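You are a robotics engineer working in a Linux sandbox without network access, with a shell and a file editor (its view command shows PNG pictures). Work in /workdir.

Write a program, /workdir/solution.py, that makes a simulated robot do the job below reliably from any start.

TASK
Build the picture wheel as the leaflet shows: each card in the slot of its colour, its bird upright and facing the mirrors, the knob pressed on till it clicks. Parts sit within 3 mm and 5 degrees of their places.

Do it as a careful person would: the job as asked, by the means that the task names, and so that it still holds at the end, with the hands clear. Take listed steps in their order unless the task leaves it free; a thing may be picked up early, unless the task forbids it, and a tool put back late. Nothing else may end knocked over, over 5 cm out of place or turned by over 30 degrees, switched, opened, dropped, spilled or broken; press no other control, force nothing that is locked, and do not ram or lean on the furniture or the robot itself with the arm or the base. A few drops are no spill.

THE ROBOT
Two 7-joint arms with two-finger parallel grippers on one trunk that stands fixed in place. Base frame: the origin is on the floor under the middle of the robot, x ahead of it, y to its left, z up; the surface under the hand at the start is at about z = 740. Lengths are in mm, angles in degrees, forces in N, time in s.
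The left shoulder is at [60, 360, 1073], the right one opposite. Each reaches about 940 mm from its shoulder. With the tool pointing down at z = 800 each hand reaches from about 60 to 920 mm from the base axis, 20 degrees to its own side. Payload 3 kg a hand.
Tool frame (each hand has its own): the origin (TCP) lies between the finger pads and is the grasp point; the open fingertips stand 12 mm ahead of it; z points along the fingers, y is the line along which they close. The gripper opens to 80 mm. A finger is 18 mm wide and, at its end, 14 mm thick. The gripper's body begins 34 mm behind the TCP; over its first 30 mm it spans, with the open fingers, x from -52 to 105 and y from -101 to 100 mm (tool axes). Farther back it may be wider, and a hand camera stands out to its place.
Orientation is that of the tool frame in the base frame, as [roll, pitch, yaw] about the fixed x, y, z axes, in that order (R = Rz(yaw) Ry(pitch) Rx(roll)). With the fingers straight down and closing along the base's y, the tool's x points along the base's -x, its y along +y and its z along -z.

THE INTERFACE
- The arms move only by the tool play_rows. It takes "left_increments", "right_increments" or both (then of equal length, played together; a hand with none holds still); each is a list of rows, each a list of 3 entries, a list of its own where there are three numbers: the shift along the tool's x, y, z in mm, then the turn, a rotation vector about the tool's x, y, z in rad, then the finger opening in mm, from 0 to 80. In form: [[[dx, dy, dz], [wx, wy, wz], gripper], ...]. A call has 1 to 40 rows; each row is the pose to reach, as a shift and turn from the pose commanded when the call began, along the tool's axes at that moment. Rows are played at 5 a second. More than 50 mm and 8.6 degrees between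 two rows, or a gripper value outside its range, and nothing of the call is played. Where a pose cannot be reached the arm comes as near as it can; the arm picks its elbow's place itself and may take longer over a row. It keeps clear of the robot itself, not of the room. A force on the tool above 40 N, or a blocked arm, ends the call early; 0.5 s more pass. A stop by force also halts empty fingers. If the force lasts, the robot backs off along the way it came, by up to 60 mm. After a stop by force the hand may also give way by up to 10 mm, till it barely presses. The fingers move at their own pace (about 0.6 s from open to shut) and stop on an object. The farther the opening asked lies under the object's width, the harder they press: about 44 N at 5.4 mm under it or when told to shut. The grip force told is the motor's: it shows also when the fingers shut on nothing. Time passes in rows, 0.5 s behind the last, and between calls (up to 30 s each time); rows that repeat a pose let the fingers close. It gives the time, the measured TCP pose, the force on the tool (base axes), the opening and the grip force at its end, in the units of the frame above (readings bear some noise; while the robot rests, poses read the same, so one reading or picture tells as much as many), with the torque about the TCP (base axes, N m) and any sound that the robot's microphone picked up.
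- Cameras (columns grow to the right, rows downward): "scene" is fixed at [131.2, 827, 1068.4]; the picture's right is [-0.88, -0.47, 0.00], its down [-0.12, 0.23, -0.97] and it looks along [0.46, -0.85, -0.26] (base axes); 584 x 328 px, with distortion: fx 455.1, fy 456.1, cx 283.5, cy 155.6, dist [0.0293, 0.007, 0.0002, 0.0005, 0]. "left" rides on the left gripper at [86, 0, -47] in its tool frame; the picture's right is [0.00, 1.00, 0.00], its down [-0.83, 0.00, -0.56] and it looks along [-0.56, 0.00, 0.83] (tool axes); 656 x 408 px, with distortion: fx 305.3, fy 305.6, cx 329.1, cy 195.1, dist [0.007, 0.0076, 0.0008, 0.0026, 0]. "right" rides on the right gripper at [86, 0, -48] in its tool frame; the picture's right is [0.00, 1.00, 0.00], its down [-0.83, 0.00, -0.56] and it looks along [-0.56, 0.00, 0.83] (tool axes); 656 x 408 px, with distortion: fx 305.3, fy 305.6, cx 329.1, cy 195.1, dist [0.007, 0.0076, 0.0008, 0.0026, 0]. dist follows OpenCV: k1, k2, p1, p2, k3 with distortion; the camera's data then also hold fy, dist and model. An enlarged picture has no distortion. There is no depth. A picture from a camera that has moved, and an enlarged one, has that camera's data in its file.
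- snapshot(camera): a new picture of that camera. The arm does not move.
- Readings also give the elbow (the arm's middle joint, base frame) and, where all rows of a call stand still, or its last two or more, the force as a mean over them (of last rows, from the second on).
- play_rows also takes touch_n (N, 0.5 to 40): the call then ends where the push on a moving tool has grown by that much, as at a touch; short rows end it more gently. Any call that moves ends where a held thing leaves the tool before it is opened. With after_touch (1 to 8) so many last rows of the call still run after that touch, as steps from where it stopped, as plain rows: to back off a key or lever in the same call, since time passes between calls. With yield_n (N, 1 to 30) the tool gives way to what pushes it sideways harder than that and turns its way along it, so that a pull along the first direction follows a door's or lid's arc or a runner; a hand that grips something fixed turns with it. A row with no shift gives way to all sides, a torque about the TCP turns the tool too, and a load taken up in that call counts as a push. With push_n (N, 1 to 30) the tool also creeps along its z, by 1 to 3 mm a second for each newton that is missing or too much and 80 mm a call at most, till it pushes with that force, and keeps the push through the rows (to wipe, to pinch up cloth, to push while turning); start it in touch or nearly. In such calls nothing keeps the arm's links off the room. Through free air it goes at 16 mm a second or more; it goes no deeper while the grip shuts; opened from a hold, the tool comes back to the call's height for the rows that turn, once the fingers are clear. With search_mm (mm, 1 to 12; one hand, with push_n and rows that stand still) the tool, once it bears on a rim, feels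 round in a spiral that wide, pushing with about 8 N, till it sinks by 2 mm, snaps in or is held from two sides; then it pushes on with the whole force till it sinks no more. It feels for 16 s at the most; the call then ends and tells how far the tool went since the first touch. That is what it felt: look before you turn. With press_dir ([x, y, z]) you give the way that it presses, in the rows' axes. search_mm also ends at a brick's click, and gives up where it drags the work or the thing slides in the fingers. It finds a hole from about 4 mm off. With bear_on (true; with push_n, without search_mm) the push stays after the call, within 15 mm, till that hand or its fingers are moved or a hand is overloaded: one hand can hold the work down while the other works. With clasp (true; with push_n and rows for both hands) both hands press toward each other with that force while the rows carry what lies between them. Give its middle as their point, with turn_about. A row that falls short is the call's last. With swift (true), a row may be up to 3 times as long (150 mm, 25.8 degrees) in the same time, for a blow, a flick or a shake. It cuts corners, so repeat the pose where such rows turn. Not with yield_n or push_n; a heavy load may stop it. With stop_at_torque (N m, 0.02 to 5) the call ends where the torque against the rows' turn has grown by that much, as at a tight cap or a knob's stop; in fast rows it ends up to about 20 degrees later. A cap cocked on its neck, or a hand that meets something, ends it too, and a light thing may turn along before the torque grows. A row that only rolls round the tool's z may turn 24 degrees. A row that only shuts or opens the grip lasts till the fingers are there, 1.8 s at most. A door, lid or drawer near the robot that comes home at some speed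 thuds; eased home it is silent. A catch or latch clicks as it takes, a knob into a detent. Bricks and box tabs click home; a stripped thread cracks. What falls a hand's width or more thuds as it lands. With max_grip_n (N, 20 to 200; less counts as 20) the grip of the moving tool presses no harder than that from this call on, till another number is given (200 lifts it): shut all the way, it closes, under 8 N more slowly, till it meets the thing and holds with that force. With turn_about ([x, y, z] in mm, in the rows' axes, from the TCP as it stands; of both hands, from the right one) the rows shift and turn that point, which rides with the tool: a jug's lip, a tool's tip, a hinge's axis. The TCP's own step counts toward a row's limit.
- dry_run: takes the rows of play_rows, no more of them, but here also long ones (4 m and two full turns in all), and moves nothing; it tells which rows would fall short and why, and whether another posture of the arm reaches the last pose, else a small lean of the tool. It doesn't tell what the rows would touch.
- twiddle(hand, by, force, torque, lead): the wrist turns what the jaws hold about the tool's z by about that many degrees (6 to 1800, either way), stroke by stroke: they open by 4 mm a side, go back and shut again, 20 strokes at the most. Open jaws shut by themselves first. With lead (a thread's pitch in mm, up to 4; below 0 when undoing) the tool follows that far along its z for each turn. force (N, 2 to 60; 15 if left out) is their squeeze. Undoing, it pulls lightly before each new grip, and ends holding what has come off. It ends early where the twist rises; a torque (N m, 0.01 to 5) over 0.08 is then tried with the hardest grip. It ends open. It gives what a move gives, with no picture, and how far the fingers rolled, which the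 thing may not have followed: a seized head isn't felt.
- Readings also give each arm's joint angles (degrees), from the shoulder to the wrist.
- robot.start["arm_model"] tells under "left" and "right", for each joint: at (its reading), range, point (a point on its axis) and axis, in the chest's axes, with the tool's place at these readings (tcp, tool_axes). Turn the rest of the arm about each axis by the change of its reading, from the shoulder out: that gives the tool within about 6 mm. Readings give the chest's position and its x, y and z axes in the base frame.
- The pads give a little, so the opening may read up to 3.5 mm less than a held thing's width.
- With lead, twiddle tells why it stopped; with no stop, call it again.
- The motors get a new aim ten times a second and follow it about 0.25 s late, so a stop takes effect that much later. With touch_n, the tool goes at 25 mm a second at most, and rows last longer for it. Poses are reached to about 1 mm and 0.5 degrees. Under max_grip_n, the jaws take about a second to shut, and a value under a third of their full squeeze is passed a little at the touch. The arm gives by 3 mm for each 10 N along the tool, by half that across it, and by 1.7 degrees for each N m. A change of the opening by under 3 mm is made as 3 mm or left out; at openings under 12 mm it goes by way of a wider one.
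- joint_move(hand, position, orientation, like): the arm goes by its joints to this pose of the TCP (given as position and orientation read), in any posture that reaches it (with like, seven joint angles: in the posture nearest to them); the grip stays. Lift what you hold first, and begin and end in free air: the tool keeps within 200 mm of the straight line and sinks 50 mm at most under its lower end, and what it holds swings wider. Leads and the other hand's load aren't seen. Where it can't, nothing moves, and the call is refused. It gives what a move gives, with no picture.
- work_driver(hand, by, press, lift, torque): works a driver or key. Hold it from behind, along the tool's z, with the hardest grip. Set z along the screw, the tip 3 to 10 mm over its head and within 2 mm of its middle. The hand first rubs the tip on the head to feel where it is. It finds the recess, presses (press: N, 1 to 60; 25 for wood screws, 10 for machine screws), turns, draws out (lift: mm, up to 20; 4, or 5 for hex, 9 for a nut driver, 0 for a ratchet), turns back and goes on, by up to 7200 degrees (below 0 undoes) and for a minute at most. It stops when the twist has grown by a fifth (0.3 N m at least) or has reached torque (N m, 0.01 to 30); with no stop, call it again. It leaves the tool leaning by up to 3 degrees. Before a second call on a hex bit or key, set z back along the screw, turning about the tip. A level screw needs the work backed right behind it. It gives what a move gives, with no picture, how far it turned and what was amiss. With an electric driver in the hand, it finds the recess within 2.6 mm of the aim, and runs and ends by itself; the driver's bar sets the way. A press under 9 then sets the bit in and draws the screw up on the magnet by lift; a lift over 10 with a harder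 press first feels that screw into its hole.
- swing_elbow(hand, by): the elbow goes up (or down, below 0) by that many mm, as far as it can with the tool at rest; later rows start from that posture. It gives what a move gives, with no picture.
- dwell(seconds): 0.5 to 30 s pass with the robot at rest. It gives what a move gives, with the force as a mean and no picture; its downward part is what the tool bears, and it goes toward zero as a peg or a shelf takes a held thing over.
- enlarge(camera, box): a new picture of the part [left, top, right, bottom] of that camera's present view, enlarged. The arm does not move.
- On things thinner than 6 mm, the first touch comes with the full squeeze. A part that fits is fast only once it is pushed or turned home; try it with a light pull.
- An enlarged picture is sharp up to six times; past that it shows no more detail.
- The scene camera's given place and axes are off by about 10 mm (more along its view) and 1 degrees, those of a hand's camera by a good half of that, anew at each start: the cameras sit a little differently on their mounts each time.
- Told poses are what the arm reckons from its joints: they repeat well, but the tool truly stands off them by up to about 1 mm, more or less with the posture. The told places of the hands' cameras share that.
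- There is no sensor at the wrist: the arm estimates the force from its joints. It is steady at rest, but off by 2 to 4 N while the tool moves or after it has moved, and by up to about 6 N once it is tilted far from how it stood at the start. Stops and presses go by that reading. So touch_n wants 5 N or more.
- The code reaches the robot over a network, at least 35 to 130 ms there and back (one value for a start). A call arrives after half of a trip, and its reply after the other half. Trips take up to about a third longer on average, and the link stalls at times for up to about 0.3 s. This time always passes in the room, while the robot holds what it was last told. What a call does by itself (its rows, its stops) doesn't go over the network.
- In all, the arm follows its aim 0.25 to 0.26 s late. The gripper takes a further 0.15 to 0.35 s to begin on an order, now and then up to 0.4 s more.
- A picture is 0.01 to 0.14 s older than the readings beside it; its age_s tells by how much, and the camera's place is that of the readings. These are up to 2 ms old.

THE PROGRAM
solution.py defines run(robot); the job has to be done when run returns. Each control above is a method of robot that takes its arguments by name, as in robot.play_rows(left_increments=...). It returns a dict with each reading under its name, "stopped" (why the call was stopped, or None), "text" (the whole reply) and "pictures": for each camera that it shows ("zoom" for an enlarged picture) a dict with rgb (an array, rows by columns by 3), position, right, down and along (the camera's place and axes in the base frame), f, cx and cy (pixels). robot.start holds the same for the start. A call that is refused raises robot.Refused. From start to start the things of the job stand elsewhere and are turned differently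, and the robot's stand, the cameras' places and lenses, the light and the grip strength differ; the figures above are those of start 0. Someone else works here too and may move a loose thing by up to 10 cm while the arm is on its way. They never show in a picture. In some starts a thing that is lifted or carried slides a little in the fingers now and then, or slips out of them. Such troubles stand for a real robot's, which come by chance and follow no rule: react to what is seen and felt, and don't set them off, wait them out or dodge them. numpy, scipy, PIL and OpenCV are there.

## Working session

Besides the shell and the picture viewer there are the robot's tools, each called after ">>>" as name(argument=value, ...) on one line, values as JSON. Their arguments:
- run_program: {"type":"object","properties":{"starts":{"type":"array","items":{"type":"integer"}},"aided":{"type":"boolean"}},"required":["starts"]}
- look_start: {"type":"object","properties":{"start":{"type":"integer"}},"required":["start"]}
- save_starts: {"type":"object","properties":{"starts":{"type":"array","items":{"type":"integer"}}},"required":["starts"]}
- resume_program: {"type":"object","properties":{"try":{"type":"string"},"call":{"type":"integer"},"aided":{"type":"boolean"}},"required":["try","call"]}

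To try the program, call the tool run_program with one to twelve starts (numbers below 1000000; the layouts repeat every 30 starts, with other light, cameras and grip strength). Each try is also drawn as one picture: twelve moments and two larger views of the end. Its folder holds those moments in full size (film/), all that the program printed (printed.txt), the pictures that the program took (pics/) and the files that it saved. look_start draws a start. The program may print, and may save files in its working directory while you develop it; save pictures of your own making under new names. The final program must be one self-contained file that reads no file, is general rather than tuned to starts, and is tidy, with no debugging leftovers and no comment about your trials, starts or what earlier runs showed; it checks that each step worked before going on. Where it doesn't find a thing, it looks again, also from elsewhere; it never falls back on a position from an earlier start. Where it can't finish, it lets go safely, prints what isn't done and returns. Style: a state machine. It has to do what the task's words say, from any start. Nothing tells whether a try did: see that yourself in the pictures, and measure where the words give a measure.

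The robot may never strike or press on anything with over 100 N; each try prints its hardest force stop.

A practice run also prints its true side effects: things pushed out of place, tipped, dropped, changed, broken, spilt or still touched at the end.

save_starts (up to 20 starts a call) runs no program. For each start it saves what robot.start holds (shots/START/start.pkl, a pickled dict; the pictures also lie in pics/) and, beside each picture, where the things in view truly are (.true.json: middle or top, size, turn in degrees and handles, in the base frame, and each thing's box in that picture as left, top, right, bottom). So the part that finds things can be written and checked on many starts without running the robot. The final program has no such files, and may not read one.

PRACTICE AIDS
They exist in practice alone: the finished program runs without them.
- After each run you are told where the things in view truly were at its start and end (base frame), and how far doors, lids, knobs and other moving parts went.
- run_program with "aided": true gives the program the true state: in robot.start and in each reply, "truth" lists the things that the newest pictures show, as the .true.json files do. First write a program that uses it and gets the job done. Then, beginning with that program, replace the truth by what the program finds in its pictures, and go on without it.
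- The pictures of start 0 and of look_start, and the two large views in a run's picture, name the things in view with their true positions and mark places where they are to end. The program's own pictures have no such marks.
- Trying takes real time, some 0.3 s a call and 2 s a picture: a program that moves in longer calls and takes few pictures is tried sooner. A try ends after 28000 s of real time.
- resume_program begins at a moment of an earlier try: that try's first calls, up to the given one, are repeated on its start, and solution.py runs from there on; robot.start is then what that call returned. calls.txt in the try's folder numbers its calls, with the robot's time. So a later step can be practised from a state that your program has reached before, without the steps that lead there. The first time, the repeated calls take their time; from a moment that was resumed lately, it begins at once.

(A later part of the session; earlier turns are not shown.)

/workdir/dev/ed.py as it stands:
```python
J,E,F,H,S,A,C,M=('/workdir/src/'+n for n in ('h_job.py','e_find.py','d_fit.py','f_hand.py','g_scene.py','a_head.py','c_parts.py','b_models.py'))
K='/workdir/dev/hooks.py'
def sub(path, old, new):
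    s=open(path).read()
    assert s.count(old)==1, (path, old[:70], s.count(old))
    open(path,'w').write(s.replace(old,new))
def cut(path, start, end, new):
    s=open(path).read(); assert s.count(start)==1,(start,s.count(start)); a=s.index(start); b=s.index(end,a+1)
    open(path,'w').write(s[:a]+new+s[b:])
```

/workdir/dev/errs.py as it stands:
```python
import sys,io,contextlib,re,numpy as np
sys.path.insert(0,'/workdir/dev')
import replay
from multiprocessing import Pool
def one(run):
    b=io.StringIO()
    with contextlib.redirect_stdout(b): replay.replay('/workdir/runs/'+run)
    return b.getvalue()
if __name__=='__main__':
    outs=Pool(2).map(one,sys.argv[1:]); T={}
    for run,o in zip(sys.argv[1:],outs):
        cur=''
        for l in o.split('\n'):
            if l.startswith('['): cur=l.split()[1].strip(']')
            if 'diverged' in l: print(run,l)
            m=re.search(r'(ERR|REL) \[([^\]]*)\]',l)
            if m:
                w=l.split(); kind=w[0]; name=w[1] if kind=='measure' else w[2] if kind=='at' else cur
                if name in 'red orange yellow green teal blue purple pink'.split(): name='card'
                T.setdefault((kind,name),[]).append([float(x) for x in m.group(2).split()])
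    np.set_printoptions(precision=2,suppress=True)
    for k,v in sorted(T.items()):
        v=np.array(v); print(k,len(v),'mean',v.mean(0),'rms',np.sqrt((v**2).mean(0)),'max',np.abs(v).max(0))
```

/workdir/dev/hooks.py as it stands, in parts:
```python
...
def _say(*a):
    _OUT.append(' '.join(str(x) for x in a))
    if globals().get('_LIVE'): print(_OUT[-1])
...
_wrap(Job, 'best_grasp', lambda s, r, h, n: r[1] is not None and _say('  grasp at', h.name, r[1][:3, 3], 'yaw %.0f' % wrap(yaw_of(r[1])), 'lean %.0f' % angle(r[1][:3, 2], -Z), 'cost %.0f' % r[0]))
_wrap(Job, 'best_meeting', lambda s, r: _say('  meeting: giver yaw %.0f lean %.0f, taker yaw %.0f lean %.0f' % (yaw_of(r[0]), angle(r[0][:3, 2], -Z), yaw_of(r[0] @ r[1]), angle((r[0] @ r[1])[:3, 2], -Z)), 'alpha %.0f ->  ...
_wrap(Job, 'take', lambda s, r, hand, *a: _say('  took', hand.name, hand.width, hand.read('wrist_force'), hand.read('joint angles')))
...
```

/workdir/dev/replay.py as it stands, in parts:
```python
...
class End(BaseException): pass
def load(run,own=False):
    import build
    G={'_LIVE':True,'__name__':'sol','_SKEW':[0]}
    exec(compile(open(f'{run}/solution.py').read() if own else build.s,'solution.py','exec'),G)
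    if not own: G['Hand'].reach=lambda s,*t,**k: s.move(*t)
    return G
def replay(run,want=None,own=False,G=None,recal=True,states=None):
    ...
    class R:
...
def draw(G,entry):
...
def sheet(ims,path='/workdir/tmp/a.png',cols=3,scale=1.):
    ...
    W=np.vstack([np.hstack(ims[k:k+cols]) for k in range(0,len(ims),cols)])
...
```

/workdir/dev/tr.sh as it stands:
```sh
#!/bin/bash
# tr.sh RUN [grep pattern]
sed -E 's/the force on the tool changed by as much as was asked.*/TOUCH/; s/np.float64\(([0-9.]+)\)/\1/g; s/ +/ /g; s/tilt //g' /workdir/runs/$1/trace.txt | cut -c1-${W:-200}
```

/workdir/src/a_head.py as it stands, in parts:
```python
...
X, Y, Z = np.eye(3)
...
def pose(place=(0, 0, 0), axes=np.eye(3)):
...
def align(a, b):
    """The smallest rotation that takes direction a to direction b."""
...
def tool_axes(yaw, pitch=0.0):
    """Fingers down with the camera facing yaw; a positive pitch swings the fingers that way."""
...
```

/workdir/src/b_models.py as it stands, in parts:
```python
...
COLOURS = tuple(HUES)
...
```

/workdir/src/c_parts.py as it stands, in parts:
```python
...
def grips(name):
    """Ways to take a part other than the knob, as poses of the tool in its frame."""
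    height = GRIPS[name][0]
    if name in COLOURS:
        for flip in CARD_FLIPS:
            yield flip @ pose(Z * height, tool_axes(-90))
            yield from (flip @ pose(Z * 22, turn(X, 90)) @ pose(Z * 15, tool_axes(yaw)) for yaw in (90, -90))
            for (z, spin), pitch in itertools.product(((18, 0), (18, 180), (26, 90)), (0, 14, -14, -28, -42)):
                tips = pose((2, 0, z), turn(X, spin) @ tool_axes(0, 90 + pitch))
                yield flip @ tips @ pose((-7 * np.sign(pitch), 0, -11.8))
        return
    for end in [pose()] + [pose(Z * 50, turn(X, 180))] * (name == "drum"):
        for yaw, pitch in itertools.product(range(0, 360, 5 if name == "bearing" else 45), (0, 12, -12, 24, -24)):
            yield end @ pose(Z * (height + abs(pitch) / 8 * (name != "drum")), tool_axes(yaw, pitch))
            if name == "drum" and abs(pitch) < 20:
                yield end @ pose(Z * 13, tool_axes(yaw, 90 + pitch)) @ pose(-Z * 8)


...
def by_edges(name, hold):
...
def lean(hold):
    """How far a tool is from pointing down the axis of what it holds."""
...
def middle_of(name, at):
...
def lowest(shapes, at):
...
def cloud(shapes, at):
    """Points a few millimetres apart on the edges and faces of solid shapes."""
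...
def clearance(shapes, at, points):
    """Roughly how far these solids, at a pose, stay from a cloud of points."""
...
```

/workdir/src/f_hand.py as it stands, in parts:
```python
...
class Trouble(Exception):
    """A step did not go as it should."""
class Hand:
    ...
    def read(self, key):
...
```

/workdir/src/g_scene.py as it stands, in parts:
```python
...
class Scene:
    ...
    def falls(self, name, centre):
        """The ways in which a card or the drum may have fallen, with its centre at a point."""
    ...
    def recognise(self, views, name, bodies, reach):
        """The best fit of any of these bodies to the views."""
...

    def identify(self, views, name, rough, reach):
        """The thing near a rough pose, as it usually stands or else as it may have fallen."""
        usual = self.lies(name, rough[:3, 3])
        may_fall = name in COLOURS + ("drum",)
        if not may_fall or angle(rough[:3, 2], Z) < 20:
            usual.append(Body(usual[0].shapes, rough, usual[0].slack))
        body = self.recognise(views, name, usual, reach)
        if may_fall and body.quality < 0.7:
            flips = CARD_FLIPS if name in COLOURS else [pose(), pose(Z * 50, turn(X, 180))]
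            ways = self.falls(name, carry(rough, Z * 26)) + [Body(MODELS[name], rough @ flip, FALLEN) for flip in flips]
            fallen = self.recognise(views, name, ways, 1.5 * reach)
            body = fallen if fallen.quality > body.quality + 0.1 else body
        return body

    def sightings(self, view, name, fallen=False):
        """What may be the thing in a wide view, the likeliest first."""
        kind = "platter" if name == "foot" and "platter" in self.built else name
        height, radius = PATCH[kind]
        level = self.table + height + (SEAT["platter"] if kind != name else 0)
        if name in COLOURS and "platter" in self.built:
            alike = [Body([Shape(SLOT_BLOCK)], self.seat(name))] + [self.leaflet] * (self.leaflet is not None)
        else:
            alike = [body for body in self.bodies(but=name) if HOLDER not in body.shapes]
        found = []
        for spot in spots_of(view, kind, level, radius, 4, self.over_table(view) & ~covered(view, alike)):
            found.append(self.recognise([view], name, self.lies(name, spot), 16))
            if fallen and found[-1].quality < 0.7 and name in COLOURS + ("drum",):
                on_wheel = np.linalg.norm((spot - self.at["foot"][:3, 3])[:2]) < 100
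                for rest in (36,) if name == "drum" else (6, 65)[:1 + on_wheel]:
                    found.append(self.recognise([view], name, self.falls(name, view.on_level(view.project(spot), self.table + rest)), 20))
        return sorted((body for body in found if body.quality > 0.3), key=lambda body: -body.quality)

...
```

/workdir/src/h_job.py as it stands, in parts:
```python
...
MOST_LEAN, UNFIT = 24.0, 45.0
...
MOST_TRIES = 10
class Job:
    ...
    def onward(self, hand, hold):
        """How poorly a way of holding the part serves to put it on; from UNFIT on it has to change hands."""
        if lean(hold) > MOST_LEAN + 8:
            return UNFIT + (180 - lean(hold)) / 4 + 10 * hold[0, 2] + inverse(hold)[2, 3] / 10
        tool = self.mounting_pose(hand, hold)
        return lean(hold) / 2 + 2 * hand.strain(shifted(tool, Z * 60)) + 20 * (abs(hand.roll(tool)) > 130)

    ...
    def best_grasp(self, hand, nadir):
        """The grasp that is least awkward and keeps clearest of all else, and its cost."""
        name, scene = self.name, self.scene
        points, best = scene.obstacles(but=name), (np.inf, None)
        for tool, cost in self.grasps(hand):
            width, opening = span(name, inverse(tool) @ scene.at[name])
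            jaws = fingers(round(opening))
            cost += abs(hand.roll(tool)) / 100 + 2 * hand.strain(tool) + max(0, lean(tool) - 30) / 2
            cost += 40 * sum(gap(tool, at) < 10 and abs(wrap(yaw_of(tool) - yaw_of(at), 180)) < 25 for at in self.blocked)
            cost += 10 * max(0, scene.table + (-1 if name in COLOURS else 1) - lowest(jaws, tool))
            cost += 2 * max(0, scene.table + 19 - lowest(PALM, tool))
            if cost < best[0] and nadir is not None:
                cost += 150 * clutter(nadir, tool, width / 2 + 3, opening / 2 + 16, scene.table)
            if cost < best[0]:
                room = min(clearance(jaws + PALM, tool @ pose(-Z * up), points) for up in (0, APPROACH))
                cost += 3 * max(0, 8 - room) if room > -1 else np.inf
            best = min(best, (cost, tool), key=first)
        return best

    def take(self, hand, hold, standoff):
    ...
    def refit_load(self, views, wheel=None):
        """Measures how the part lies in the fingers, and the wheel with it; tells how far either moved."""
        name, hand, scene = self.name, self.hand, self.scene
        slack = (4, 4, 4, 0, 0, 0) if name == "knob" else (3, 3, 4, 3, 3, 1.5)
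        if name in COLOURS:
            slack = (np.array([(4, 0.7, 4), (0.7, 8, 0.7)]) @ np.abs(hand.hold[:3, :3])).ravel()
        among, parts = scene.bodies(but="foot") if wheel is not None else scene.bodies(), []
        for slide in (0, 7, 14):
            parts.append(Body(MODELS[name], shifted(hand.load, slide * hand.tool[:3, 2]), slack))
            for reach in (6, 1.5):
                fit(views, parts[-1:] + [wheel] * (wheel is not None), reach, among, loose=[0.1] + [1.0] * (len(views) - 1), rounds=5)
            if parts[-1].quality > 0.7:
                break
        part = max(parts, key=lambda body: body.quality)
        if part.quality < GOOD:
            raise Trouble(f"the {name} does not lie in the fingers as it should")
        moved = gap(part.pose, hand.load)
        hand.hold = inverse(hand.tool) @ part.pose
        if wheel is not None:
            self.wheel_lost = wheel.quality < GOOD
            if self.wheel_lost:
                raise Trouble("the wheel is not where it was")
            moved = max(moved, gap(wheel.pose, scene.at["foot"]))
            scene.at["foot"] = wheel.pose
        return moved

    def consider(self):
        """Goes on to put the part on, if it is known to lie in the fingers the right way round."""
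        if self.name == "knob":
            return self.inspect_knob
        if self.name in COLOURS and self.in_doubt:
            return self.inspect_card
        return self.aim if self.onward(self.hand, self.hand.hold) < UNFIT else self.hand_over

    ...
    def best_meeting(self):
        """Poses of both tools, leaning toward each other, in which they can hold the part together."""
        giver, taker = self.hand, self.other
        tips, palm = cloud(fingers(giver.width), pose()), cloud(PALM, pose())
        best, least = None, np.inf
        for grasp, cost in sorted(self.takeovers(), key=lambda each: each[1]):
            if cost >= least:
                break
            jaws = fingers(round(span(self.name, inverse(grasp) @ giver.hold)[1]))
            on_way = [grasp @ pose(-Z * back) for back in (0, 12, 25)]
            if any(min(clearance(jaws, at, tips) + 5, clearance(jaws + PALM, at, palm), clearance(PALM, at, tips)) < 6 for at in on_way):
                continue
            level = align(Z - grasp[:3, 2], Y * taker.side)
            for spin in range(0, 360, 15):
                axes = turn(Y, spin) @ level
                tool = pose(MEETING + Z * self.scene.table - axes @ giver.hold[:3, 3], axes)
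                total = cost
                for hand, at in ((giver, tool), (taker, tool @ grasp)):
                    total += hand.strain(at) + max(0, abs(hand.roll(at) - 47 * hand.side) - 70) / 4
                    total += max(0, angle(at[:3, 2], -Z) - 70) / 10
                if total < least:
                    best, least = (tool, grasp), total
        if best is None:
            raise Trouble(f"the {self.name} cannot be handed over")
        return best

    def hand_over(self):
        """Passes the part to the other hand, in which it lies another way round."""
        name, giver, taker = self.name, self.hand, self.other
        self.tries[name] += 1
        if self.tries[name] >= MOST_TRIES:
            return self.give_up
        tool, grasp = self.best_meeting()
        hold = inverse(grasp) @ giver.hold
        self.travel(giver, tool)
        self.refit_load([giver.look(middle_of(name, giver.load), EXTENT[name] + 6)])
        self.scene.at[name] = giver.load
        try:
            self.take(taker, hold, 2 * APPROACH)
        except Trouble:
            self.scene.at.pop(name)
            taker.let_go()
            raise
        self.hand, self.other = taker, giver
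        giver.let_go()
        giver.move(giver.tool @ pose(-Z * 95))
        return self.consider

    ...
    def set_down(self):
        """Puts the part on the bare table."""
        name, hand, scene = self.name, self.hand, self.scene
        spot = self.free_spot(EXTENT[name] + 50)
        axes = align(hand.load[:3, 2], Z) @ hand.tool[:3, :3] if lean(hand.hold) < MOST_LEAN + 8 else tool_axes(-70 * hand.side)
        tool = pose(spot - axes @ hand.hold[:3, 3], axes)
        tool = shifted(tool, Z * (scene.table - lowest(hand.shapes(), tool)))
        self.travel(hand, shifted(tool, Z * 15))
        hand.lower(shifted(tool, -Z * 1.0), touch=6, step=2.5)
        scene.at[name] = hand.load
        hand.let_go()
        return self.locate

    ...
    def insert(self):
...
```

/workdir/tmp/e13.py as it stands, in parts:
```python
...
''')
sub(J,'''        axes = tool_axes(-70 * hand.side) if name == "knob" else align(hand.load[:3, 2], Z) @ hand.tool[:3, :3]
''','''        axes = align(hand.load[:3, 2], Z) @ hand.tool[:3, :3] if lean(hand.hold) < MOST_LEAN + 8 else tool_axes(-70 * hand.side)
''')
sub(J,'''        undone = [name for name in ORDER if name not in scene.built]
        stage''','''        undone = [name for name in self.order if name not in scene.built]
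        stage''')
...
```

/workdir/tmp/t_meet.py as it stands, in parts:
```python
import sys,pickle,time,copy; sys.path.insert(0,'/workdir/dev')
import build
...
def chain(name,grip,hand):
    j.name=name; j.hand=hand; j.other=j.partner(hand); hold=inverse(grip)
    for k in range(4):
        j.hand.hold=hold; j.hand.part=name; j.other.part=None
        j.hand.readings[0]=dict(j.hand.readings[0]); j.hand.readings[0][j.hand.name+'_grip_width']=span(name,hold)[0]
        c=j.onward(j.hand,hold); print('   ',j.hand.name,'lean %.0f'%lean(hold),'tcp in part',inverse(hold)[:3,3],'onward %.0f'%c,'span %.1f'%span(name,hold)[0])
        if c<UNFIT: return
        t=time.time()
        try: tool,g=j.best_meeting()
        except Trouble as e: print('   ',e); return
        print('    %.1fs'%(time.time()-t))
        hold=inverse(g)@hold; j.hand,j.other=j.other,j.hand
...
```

View /workdir/tmp/a.png

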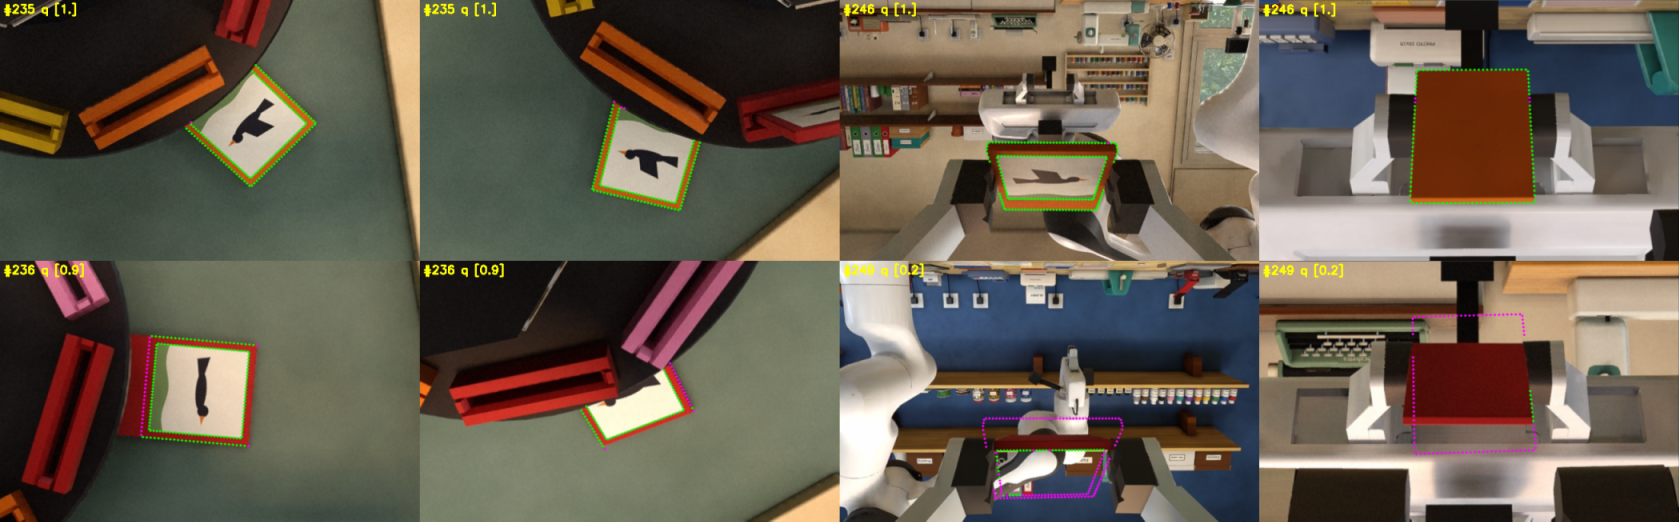

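```bash
cd /workdir && cat > tmp/e15.py <<'EOF'
import sys; sys.path.insert(0,'/workdir/dev')
from ed import *
sub(C,"(0, 14, -14, -28, -42)","(0, 14, -22, -42)")
sub(J,'''        if lean(hold) > MOST_LEAN + 8:
''','''        if by_edges(self.name, hold):
            square = abs(hold[2, 0] * hold[1, 1]) > 0.99 and middle_of(self.name, hold)[0] < 0
            return UNFIT + 15 + 10 * hold[0, 2] + 30 * (not square)
        if lean(hold) > MOST_LEAN + 8:
''')
sub(J,'''        if self.name in COLOURS and self.in_doubt:
''','''        if by_edges(self.name, self.hand.hold) and self.best_meeting() is None:
            self.tries[self.name] += 1
            return self.set_down if self.tries[self.name] < MOST_TRIES else self.give_up
        if self.name in COLOURS and self.in_doubt:
''')
sub(J,'''        if best is None:
            raise Trouble(f"the {self.name} cannot be handed over")
        return best
''','''        return best
''')
sub(J,'''in which they can hold the part together."""''','''in which they can hold the part together; None if there are none."""''')
sub(J,'''        tool, grasp = self.best_meeting()
''','''        meeting = self.best_meeting()
        if meeting is None:
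            return self.set_down
        tool, grasp = meeting
''')
cut(J,'''        axes = align(hand.load[:3, 2], Z) @ hand.tool''','''        tool = pose(spot - axes''','''        axes = tool_axes(-70 * hand.side)
        if name != "knob":
            ways = (axes @ hand.hold[:3, :3]).T
            axes = align(max([*ways, *-ways], key=Z.dot), Z) @ axes
''')
sub(K,"lambda s, r: _say('  meeting:","lambda s, r: r and _say('  meeting:")
sub(S,'''            fallen = self.recognise(views, name, ways, 1.5 * reach)
''','''            fallen = self.recognise_fallen(views, name, ways, 1.5 * reach)
''')
sub(S,'''found.append(self.recognise([view], name, self.falls(''','''found.append(self.recognise_fallen([view], name, self.falls(''')
sub(S,'''    def identify(self''','''    def recognise_fallen(self, views, name, bodies, reach):
        """Like recognise, but a fit that sinks into the table or the wheel, or rests on few edges, is worth nothing."""
        body = self.recognise(views, name, bodies, reach)
        depth = max(self.table - lowest(body.shapes, body.pose), -clearance(self.wheel_shapes, self.at["foot"], cloud(body.shapes, body.pose)))
        body.quality *= body.support > 20 * len(views) and depth < (3 if len(views) > 1 else 12)
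        return body

    def identify(self''')
EOF
python tmp/e15.py; python dev/build.py; sed -i 's/        try: tool,g=j.best_meeting()/        if j.best_meeting() is None: print("    down 0 0 0 0 0"); return\n        try: tool,g=j.best_meeting()/' tmp/t_meet.py; python tmp/t_meet.py | grep -v "s$" | grep -v meeting | awk '/grip|drum/{printf "\n"; next}{printf "%s/%s/%s  ",$1,$3,$(NF-2)}' | sort | uniq -c | sort -rn | head -60 | cut -c5- | paste - - -; python dev/replay.py runs/030_start23 236 | tail -4;  W=170 dev/tr.sh 030_start24 | grep -v elbow| sed -n '/INJECTED drop of teal/,$p' | head -22;  W=170 dev/tr.sh 030_start29 | grep -v elbow| sed -n '/INJECTED drop of orange/,/check orange.*XX/p' | head -30
```

```text
1941 lines
 16 right/90/90  down/0/0  	  4 right/68/81  down/0/0  	  4 right/112/99  down/0/0  
  2 right/90/80  left/180/46  right/0/0  	  2 right/90/80  down/0/0  	  2 right/90/70  left/180/46  right/0/0  
  2 right/90/50  left/0/0  	  2 right/90/100  down/0/0  	  2 right/76/100  left/180/46  right/0/0  
  2 right/76/100  down/0/0  	  2 right/48/83  left/180/46  right/0/0  	  2 right/48/83  down/0/0  
  2 right/180/46  left/0/0  	  2 right/132/97  left/0/0  	  2 right/132/97  down/0/0  
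  2 right/104/80  left/0/0  	  2 right/104/80  down/0/0  	  2 right/0/0  
  1 right/90/81  left/180/45  right/0/0  	  1 right/90/80  left/90/60  right/0/57  left/180/46  	  1 right/90/80  left/90/60  right/0/0  
  1 right/90/60  left/90/60  right/0/57  left/180/46  	  1 right/90/60  left/90/60  right/0/0  	  1 right/90/60  left/0/52  right/180/46  left/0/0  
  1 right/90/60  left/0/0  	  1 right/90/59  left/0/0  	  1 right/180/45  left/0/0  
  1 right/0/57  left/180/46  right/0/0  	  1 	
[locate red] #212 t=0
  measure red False [ 547.1 -278.5  747. ]  q 0.00
  measure red True [443.4  75.8 747. ] ERR [ 42.4 -73.2  32. ] tilt 0/90 dyaw -57.2 q 0.00
 INJECTED drop of teal at [ 427.4 -348.9 820. ]
 LANDED ([430.0, -350.0, 774.0], 1, -88.0)
 TROUBLE the teal slipped out of the fingers #272 q [0.86]
[recover teal] #272 t=454
[locate teal] #274 t=456
 measure teal True [ 428.4 -349.5 747.8] ERR [-0.4 0.5 -0.2] 0/0 dyaw 0.2 q 0.96
[grasp teal] #280 t=465
 grasp at right [ 428.8 -349.5 794.8] yaw 92 lean 0 cost 0
 lower left -0.6 F [-0.2, -0.8, -0.5]
 took right 2.4 [-0.3, -0.8, -0.7] [27.7, 11.8, -20.5, 159.6, 20.6, 10.4, -105.0]
[inspect_card teal] #287 t=475
 TROUBLE the teal does not lie in the fingers as it should #290 q [0.22]
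[recover teal] #290 t=479
[aim teal] #290 t=479
 load moved 1.6 hold [-0.1 0.2 45.8] lean 0.5 REL [-0. 0.1 -0.1] q [0.96, 0.84]
[insert teal] #293 t=482
 lower left 0.4 F [-0.1, -1.4, -1.1]
 lower left 0.1 F [0.3, -1.9, 0.6]
[check teal] #298 t=491
 at seat teal q 0.89 off [0.7 0.3 0.3] lean 0.8 yaw -0.2 ERR [-0.6 0.6 0.1] 1/1 dyaw -0.7
[turn_wheel blue] #301 t=494
 measure foot True [506.1 -44.1 739.6] ERR [-0.7 1. 0.1] 0/0 q 0.79
 INJECTED drop of orange at [504. -16.3 918. ]
 LANDED ([466.0, -55.0, 741.0], 90, -50.0)
 TROUBLE the orange slipped out of the fingers #181 q [0.86]
[recover orange] #181 t=299
[check orange] #183 t=302
 at seat orange q 0.11 off [-0.8 -0.5 1.2] lean 4.2 yaw 0.3 ERR [115. 150.1 71.3] 4/90 dyaw -17.6
 TROUBLE the orange is not on the wheel #186 q [0.17]
[recover orange] #186 t=304
[locate orange] #186 t=304
 measure orange False [ 352.4 -266.5 758.6] q 0.21
 measure orange False [ 370. -314.9 774.1] q 0.12
 measure orange True [445.7 -71.6 740.2] ERR [-0.5 0.2 -1. ] 90/90 dyaw 7.9 q 0.92
[grasp orange] #205 t=335
 grasp at right [459.4 -60. 749.9] yaw 40 lean 0 cost 90
 grasp at left [459.4 -60. 749.9] yaw 40 lean 0 cost 91
 lower left 2.3 F [-1.0, -2.6, 5.7]
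 took right 39.2 [-0.6, -0.8, 5.4] [44.0, 30.0, -5.6, 133.9, 9.5, 17.0, -10.0]
[inspect_card orange] #211 t=344
 load moved 0.9 hold [-34.2 -0.2 11.6] lean 90.1 REL [0.6 1.7 0.9] q [1.0]
[hand_over orange] #214 t=349
 meeting: giver yaw -257 lean 52, taker yaw -13 lean 52 alpha 90 -> 180
 load moved 0.3 hold [-34.4 -0. 11.8] lean 90.0 REL [ 0.2 1.4 -0.4] q [0.96]
 lower left -0.7 F [-3.8, 0.3, -0.8]
 took left 2.4 [-3.1, 0.3, 0.7] [41.9, 1.9, 1.1, 135.7, 115.0, 17.2, -78.6]
[hand_over orange] #224 t=366
 meeting: giver yaw -120 lean 90, taker yaw -60 lean 90 alpha 180 -> 0
 load moved 2.2 hold [-2.1 0.3 -4.3] lean 179.5 REL [-0.9 1. 2.1] q [1.0]
 lower left 0.7 F [1.2, -0.1, -0.5]
 took right 2.4 [1.1, 0.0, -0.5] [0.8, 11.7, 14.5, 140.5, 101.3, 81.1, -2.6]
[aim orange] #239 t=397
```

```bash
cd /workdir && cat > tmp/e16.py <<'EOF'
import sys; sys.path.insert(0,'/workdir/dev')
from ed import *
cut(S,'''    def recognise_fallen(self''','''    def identify(self''','''    def recognise_loose(self, views, name, bodies, reach):
        """Like recognise, but a fit that rests on few edges, or sinks into the table or the wheel, is worth nothing."""
        body = self.recognise(views, name, bodies, reach)
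        depth = self.table - lowest(body.shapes, body.pose)
        if name in COLOURS:
            solid = [shape for shape in self.wheel_shapes if shape.mark != "vivid"]
            depth = max(depth, -clearance(solid, self.at["foot"], cloud(body.shapes, body.pose)))
        body.quality *= body.support > 20 * len(views) and depth < (2.9 if self.built and len(views) > 1 else 12)
        return body

''')
s=open(S).read().replace('recognise_fallen','recognise_loose').replace("body = self.recognise(views, name, usual, reach)","body = self.recognise_loose(views, name, usual, reach)"); open(S,'w').write(s)
EOF
python tmp/e16.py; python dev/build.py; python dev/replay.py runs/030_start23 236 | tail -4; python dev/replay.py runs/030_start24 290 | tail -4
```

```text
1944 lines
[locate red] #212 t=0
  measure red False [ 547.1 -278.5  747. ]  q 0.00
  measure red False [443.3  76.7 747. ]  q 0.00
diverged (camera) at 237
[inspect_card teal] #287 t=0
  TROUBLE the teal does not lie in the fingers as it should #290 q [0.22]
```

View /workdir/tmp/a.png

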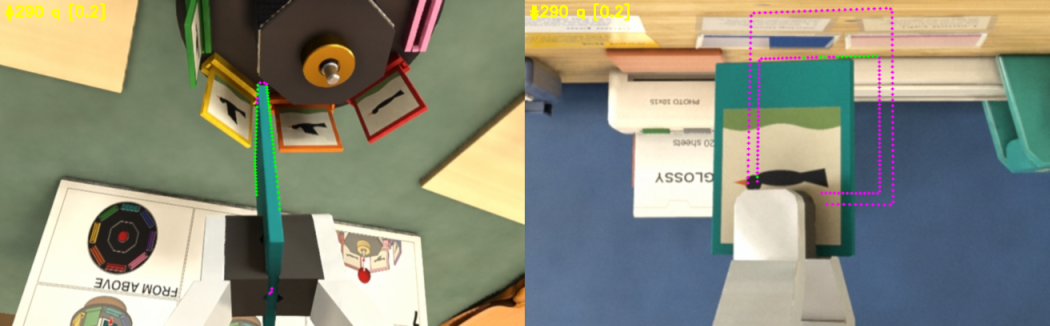

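```bash
cd /workdir && cat > tmp/d5.py <<'EOF'
import sys; sys.path.insert(0,'/workdir/dev')
import replay as R, numpy as np
G=R.replay('runs/030_start24',[290]); F=G['_FITS']; print([round(float(f[3][0]),2) for f in F])
R.sheet(R.draw(G,F[4])+R.draw(G,F[6]),cols=2,scale=.9)
EOF
python tmp/d5.py | tail -1
```

```text
[0.98, 0.78, 0.77, 0.71, 0.98, 0.97, 0.48, 0.97, 0.27, 0.57, 0.22]
```

View /workdir/tmp/a.png

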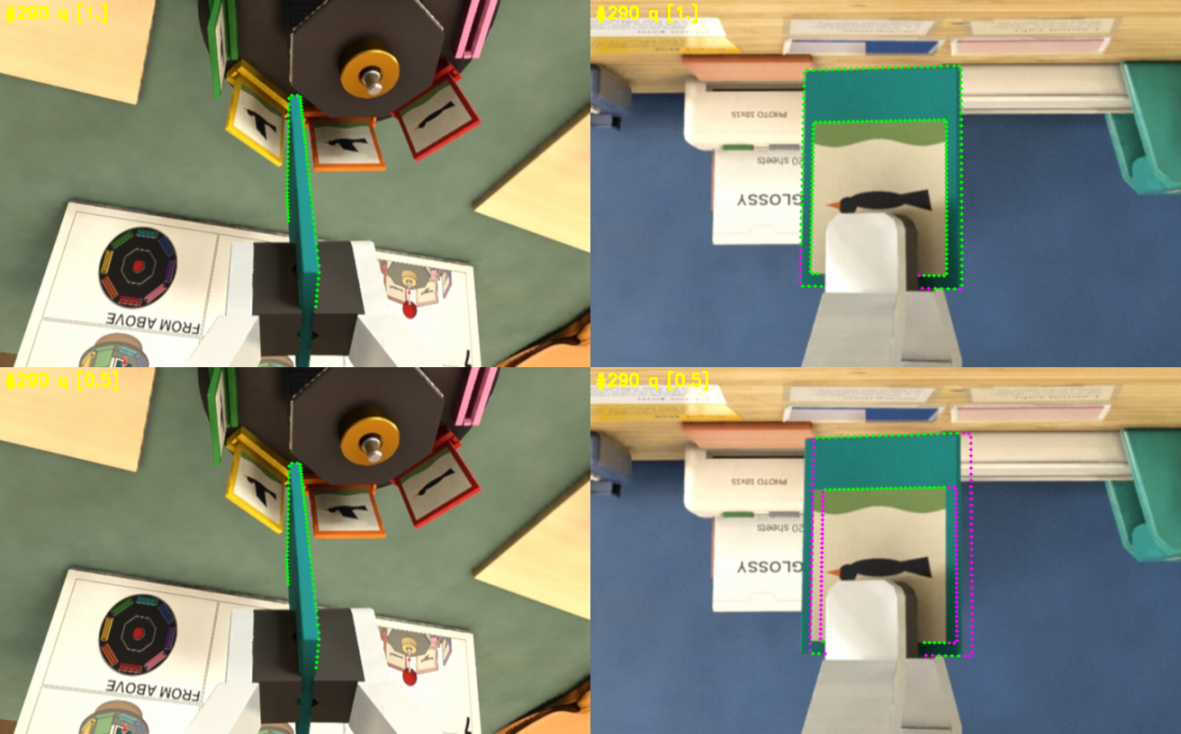

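```bash
cd /workdir && python dev/errs.py 030_start22 030_start28 025_start1 025_start15 | grep -v diverged; sed -i 's/for reach in (6, 1.5):/for reach in (6, 4):/' src/h_job.py; echo; python dev/errs.py 030_start22 030_start28 025_start1 025_start15 | grep load; python tmp/d5.py | tail -1
```

```text
('at', 'bearing') 5 mean [ 0.2   0.26 -0.52] rms [0.54 0.53 0.55] max [0.7 1.  0.7]
('at', 'card') 112 mean [-0.16  0.57 -0.3 ] rms [0.46 0.76 0.41] max [1.2 1.6 1.2]
('at', 'drum') 15 mean [-14.41   9.81   2.93] rms [54.2  35.51 11.28] max [209.9 137.5  43.7]
('at', 'knob') 8 mean [ 0.05  0.49 -0.19] rms [0.3  0.59 0.34] max [0.6 1.  0.7]
('at', 'platter') 4 mean [ 0.53  0.42 -0.3 ] rms [0.67 0.54 0.35] max [1.  0.8 0.5]
('calibrated', 'foot') 8 mean [0.03 0.26 0.08] rms [0.37 0.51 0.24] max [0.8 0.9 0.4]
('load', 'bearing') 4 mean [ 0.38 -0.6  -0.07] rms [0.42 0.75 0.24] max [0.6 1.1 0.3]
('load', 'card') 31 mean [-0.02  0.02 -0.23] rms [0.42 0.59 0.53] max [1.  1.3 1. ]
('load', 'drum') 6 mean [0.2  0.42 0.43] rms [0.64 0.88 0.95] max [1.  1.5 2.2]
('load', 'knob') 11 mean [0.1  0.25 0.93] rms [0.73 0.68 1.68] max [1.3 1.2 3.2]
('load', 'platter') 4 mean [-0.03 -0.23  0.05] rms [0.55 0.46 0.53] max [0.9 0.8 0.9]
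('measure', 'bearing') 4 mean [ 0.52  0.33 -0.15] rms [0.63 0.51 0.67] max [1.  0.8 1.2]
('measure', 'card') 32 mean [0.25 0.62 0.01] rms [0.4  0.79 0.6 ] max [0.8 1.7 2.1]
('measure', 'drum') 5 mean [-0.08  0.4   0.48] rms [0.17 0.5  0.57] max [0.3 0.7 0.7]
('measure', 'foot') 8 mean [0.23 0.89 0.01] rms [0.37 0.97 0.33] max [0.8 1.3 0.6]
('measure', 'knob') 4 mean [0.27 0.65 0.42] rms [0.38 0.74 0.53] max [0.7 1.1 0.9]
('measure', 'platter') 4 mean [ 0.2  -0.08 -0.55] rms [0.37 0.3  0.61] max [0.6 0.4 0.8]

('load', 'bearing') 4 mean [ 0.38 -0.6  -0.05] rms [0.42 0.75 0.26] max [0.6 1.1 0.3]
('load', 'card') 31 mean [-0.02  0.02 -0.23] rms [0.42 0.6  0.53] max [1.  1.3 1.1]
('load', 'drum') 6 mean [0.18 0.42 0.43] rms [0.62 0.88 0.95] max [0.9 1.5 2.2]
('load', 'knob') 11 mean [0.1  0.25 0.93] rms [0.73 0.68 1.68] max [1.3 1.2 3.2]
('load', 'platter') 4 mean [-0.03 -0.23  0.05] rms [0.55 0.46 0.53] max [0.9 0.8 0.9]
[0.98, 0.78, 0.77, 0.71, 0.98, 0.97, 0.97]
```

```bash
cd /workdir && ls && python dev/build.py && wc -l solution.py src/*.py && cat dev/build.py && cat dev/hooks.py && cat dev/inject.py
```

```text
dev
pics
runs
shots
solution.py
src
src_bak1
src_bak2
src_bak3
start0
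tmp
1944 lines
  1943 solution.py
    96 src/a_head.py
    78 src/b_models.py
   117 src/c_parts.py
   253 src/d_fit.py
   160 src/e_find.py
   213 src/f_hand.py
   166 src/g_scene.py
   746 src/h_job.py
  3772 total
"""build.py [final] [RUN@CALL[@state] ...] [extra.py]"""
import sys,glob,re,pickle,base64
s=''.join(open(f).read() if i==0 else '\n'+open(f).read() for i,f in enumerate(sorted(glob.glob('/workdir/src/*.py'))))
s=re.sub(r'\n{4,}','\n\n\n',s).rstrip()+'\n'
if 'final' not in sys.argv: s+=open('/workdir/dev/hooks.py').read()
def resume_text(run,call,state=None):
    snap=[x for x in pickle.load(open(f'/workdir/runs/{run}/snaps.pkl','rb')) if x[0]==call and state in (None,x[1])][-1]
    L=pickle.load(open(f'/workdir/runs/{run}/rec.pkl','rb'))
    last=[{k:v for k,v in e[2].items() if k.startswith(('left_','right_'))} for e in L[:call+1] if isinstance(e[2],dict) and 'left_position' in e[2]][-1]
    print('resume at',snap[:2])
    clock=[e[2]['clock'] for e in L[:call+1] if isinstance(e[2],dict) and 'clock' in e[2]][-1]
    return '\nimport base64\n_RESUMES.append(_pk.loads(base64.b64decode(%r)))\n'%base64.b64encode(pickle.dumps((snap,last,clock)))
if __name__=='__main__':
    A=sys.argv[1:]
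    for a in A:
        if '@' in a:
            f=a.split('@'); s+=resume_text(f[0],int(f[1]),f[2] if len(f)>2 else None)
    for a in A:
        if a.endswith('.py'): s+=open(a).read()
    open('/workdir/solution.py','w').write(s); compile(s,'solution.py','exec'); print(len(s.split('\n')),'lines')


# ================= dev hooks (not part of the final program)
import pickle as _pk, time as _time, traceback as _tb
np.set_printoptions(precision=1, suppress=True, linewidth=200)
_TN = {'foot': 'walnut wheel foot', 'bearing': 'brass bearing', 'platter': 'slotted platter', 'drum': 'mirror drum', 'knob': 'ball knob'}
_LOG, _TRUTH, _OUT = [], {}, []
def _say(*a):
    _OUT.append(' '.join(str(x) for x in a))
    if globals().get('_LIVE'): print(_OUT[-1])
class _Rec:
    def __init__(s, r): s.r, s.start, s.Refused, s.clock = r, r.start, r.Refused, 0; _LOG.append(('start', {}, r.start))
    def __getattr__(s, m):
        def call(**kw):
            try: rep = getattr(s.r, m)(**kw)
            except s.Refused as e:
                _LOG.append((m, kw, str(e))); _say('  REFUSED', e); raise
            lite = dict(rep)
            if 'pictures' in rep: lite['pictures'] = {k: {a: b for a, b in p.items() if a != 'rgb'} for k, p in rep['pictures'].items()}
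            _LOG.append((m, kw, lite)); s.clock = rep.get('clock', s.clock)
            for t in rep.get('truth') or []: _TRUTH[t['name']] = (t, len(_LOG) - 1)
            if m != 'enlarge':
                extra = [l for l in rep['text'].split('\n') if not l.startswith(('left_', 'right_', 'chest', 'clock', 'stops so far')) and 'joints allow' not in l and l.strip()]
                if extra:
                    h = 'left' if 'left_increments' in kw else 'right'
                    _say('  #%d' % (len(_LOG) - 1), h, rep.get(h + '_position'), 'F', rep.get(h + '_wrist_force'), 'w', rep.get(h + '_grip_width'), ' | '.join(extra)[:200])
            return rep
        return call
def _vs(name, at):
    t, n = _TRUTH.get(_TN.get(name, name + ' bird card'), (None, 0))
    if t is None or n < len(_LOG) - 3: return ''
    mid = {'foot': 59.5, 'bearing': 0, 'platter': 14, 'drum': 31, 'knob': 0}.get(name, 26)
    per = {'platter': 360, 'drum': 45}.get(name, 360); off = {'platter': 90, 'drum': 0}.get(name, -90)
    yaw = '' if name in ('foot', 'bearing', 'knob') else 'dyaw %.1f' % wrap(bearing_of(at[:3, 0]) - t['yaw'] - off, per)
    return 'ERR %s tilt %.0f/%s %s' % (carry(at, Z * mid) - t['centre'], angle(at[:3, 2], Z), t['tilt'], yaw)
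def _wrap(cls, m, after):
    f = getattr(cls, m)
    def g(s, *a, **k):
        r = f(s, *a, **k); after(s, r, *a, **k); return r
    setattr(cls, m, g)
_wrap(Job, 'measure', lambda s, r, hand, name, rough: _say('  measure', name, r, s.scene.at[name][:3, 3] if r else rough[:3, 3], _vs(name, s.scene.at[name]) if r else '', 'q %.2f' % _LASTFIT[0][0].quality))
def _rel(s):
    a, b = _TRUTH.get(_TN.get(s.name, s.name + ' bird card')), _TRUTH.get(_TN['foot'])
    if not a or not b: return ''
    mid = {'bearing': 0, 'platter': 14, 'drum': 31, 'knob': 0}.get(s.name, 26)
    return 'REL %s' % (carry(s.hand.load, Z * mid) - a[0]['centre'] - carry(s.scene.at['foot'], Z * 59.5) + b[0]['centre'])
_wrap(Job, 'refit_load', lambda s, r, *a, **k: _say('  load moved %.1f' % r, 'hold', s.hand.hold[:3, 3], 'lean %.1f' % angle(s.hand.hold[:3, 2], -Z), _rel(s), 'q', [round(float(b.quality), 2) for b in _LASTFIT[0]]))
_wrap(Scene, 'seated_fit', lambda s, r, views, name: _say('  at seat', name, 'q %.2f' % r.quality, 'off', (inverse(s.seat(name)) @ r.pose)[:3, 3], 'lean %.1f' % angle(r.pose[:3, 2], Z), 'yaw %.1f' % wrap(bearing_of(r.pose[:3, 0]) - bearing_of(s.seat(name)[:3, 0]), 45), _vs(name, r.pose)))
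_wrap(Job, 'calibrate', lambda s, r, hand: _say('  calibrated', hand.name, hand.eye[:3, 3], s.scene.at['foot'][:3, 3], _vs('foot', s.scene.at['foot']), 'q %.2f' % _LASTFIT[0][0].quality))
_wrap(Job, 'best_grasp', lambda s, r, h, n: r[1] is not None and _say('  grasp at', h.name, r[1][:3, 3], 'yaw %.0f' % wrap(yaw_of(r[1])), 'lean %.0f' % angle(r[1][:3, 2], -Z), 'cost %.0f' % r[0]))
_wrap(Job, 'best_meeting', lambda s, r: r and _say('  meeting: giver yaw %.0f lean %.0f, taker yaw %.0f lean %.0f' % (yaw_of(r[0]), angle(r[0][:3, 2], -Z), yaw_of(r[0] @ r[1]), angle((r[0] @ r[1])[:3, 2], -Z)), 'alpha %.0f -> %.0f' % (angle(s.hand.hold[:3, 2], -Z), angle(r[1][:3, 2], -s.hand.hold[:3, 2]))))
_wrap(Job, 'take', lambda s, r, hand, *a: _say('  took', hand.name, hand.width, hand.read('wrist_force'), hand.read('joint angles')))
_wrap(Job, 'straighten', lambda s, r, c: _say('  straightened', c))
_wrap(Job, 'twist_drum', lambda s, r, by, back: _say('  twisted drum %.1f' % by))
_wrap(Hand, 'lower', lambda s, r, *a, **k: _say('  lower left %.1f' % r, 'F', s.read('wrist_force')))
_wrap(Hand, 'raise_elbow', lambda s, r, at: _say('  elbow', s.name, _LOG[-2][2].get(s.name + '_joint angles'), '->', s.read('joint angles')))
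_wrap(Hand, 'stay', lambda s, r, n, **k: 'push_n' in k and _say('  pushed', s.read('position'), s.read('wrist_force'), s.clicked))
_LASTFIT = [None]; _FITS = []
_fit = fit
def fit(views, bodies, *a, **k):
    r = _fit(views, bodies, *a, **k); _LASTFIT[0] = bodies
    if globals().get('_LIVE'): _FITS.append((len(_LOG) - 1 - _SKEW[0], views, [Body(b.shapes, b.pose) for b in bodies], [b.quality for b in bodies], list(k.get('among', a[1] if len(a) > 1 else ())), [v.error.copy() for v in views]))
    return r
_fh = find_hole
def find_hole(view, centre):
    w, sc = _fh(view, centre); _say('  hole', w * 10, 'alpha %.0f score %.2f' % (angle(w, -Z), sc), _TRUTH.get('ball knob', ({},))[0].get('tilt')); return w, sc
_SNAPS = []; _DEFAULTS = dict(blocked=[], in_doubt=False, order=list(ORDER))
import copy as _copy
def _snap(j):
    plain = lambda o, skip: {k: v for k, v in vars(o).items() if k not in skip}
    lf = j.scene.leaflet
    return _copy.deepcopy(dict(job=plain(j, ('left', 'right', 'hand', 'other', 'scene', 'views')), hand=j.hand.name, scene=plain(j.scene, ('leaflet', 'wheel_shapes')),
        leaflet=None if lf is None else (lf.shapes[0].points, lf.pose), hands={h.name: (plain(h, ('robot', 'readings', 'mount')), vars(h.mount)) for h in (j.left, j.right)}))
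def _restore(robot, d):
    j = Job.__new__(Job); readings = [robot.start]
    if not globals().get('_RESUMED_READING') is None and 'left_position' not in robot.start: readings = [_RESUMED_READING]
    for n, (hv, mv) in d['hands'].items():
        h = Hand.__new__(Hand); vars(h).update(hv); h.robot, h.readings = robot, readings; h.shoulder = np.array([60., 360 * h.side, 1073]); h.clicked = hv.get('clicked', False); h.stuck = hv.get('stuck', False); h.mount = Mount.__new__(Mount); vars(h.mount).update(mv); setattr(j, n, h)
    j.scene = Scene(); vars(j.scene).update(d['scene']); j.scene.set_built(j.scene.built)
    if d['leaflet']: j.scene.leaflet = Body([Shape(d['leaflet'][0])], d['leaflet'][1])
    vars(j).update(globals().get('_DEFAULTS', {})); vars(j).update(d['job']); j.views = []; j.hand = getattr(j, d['hand']); j.other = j.partner(j.hand)
    return j
def _state(m):
    f = getattr(Job, m)
    def g(s):
        _say('[%s %s] #%d t=%.0f' % (m, s.name, len(_LOG) - 1, s.left.robot.clock))
        _SNAPS.append((len(_LOG) - 1, m, _snap(s)))
        try: return f(s)
        except Trouble as e:
            _say('  TROUBLE', e, '#%d' % (len(_LOG) - 1), 'q', [round(float(b.quality), 2) for b in _LASTFIT[0] or []]); raise
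    setattr(Job, m, g)
for _m in 'survey locate grasp inspect_card inspect_knob set_down aim insert check turn_wheel review recover give_up finish press hand_over push_down'.split():
    if hasattr(Job, _m): _state(_m)
_RESUMES = []
def _pick(robot):
    global _RESUME, _RESUMED_READING
    if _RESUMES: _RESUME, _RESUMED_READING, _ = min(_RESUMES, key=lambda e: abs(e[2] - robot.start['clock']))
def run(robot):
    global _JOB
    _pick(robot)
    rec = _Rec(robot); t0 = _time.process_time()
    try:
        if globals().get('_RESUME'):
            _JOB = _restore(rec, _RESUME[2]); _JOB.run(getattr(_JOB, _RESUME[1]))
        else:
            _JOB = Job(rec); _JOB.run()
    except Exception as e:
        if globals().get('_LIVE'): raise
        _say(_tb.format_exc()); print(_tb.format_exc()[-600:])
    finally:
        if not globals().get('_LIVE'):
            _pk.dump(_LOG, open('rec.pkl', 'wb')); _pk.dump(_SNAPS, open('snaps.pkl', 'wb')); open('trace.txt', 'w').write('\n'.join(_OUT) + '\n')
            print('calls', len(_LOG), 'clock', rec.clock, 'cpu %.0f' % (_time.process_time() - t0))


# ---- practice only: lets a carried part go at a random row
import random as _rnd, os as _os
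_rnd.seed(_os.urandom(8))
_PLAN = {n: _rnd.randint(1, 22) for n in ORDER if _rnd.random() < globals().get('_P', {}).get(n, globals().get('_P', {}).get('card', 0) * (n in COLOURS))}
_play0 = Hand.play
def _play(s, rows, **o):
    n = s.part
    if n in _PLAN and s.opening == 0 and not o and _SNAPS[-1][1] in ('grasp', 'aim') and np.abs(rows[-1][0]).max() > 5:
        if _PLAN[n] > len(rows): _PLAN[n] -= len(rows)
        else:
            k = _PLAN.pop(n); w = min(80.0, s.width + 7)
            more = [[r[0], r[1], w] for r in rows[k:k + 2]] or [[rows[-1][0], rows[-1][1], w]]
            s.part = None; _play0(s, rows[:k] + more + [more[-1]]); s.part = n
            _say('  INJECTED drop of', n, 'at', s.tool[:3, 3])
            try: _play0(s, [[[0.] * 3, [0.] * 3, 0.]] * 3)
            finally:
                s.robot.enlarge(camera=s.name, box=[0, 0, 656, 408]); _say('  LANDED', *[(t['centre'], t['tilt'], t['yaw']) for k, (t, c) in _TRUTH.items() if k == _TN.get(n, n + ' bird card') and c > len(_LOG) - 4])
            return None
    return _play0(s, rows, **o)
Hand.play = _play
```

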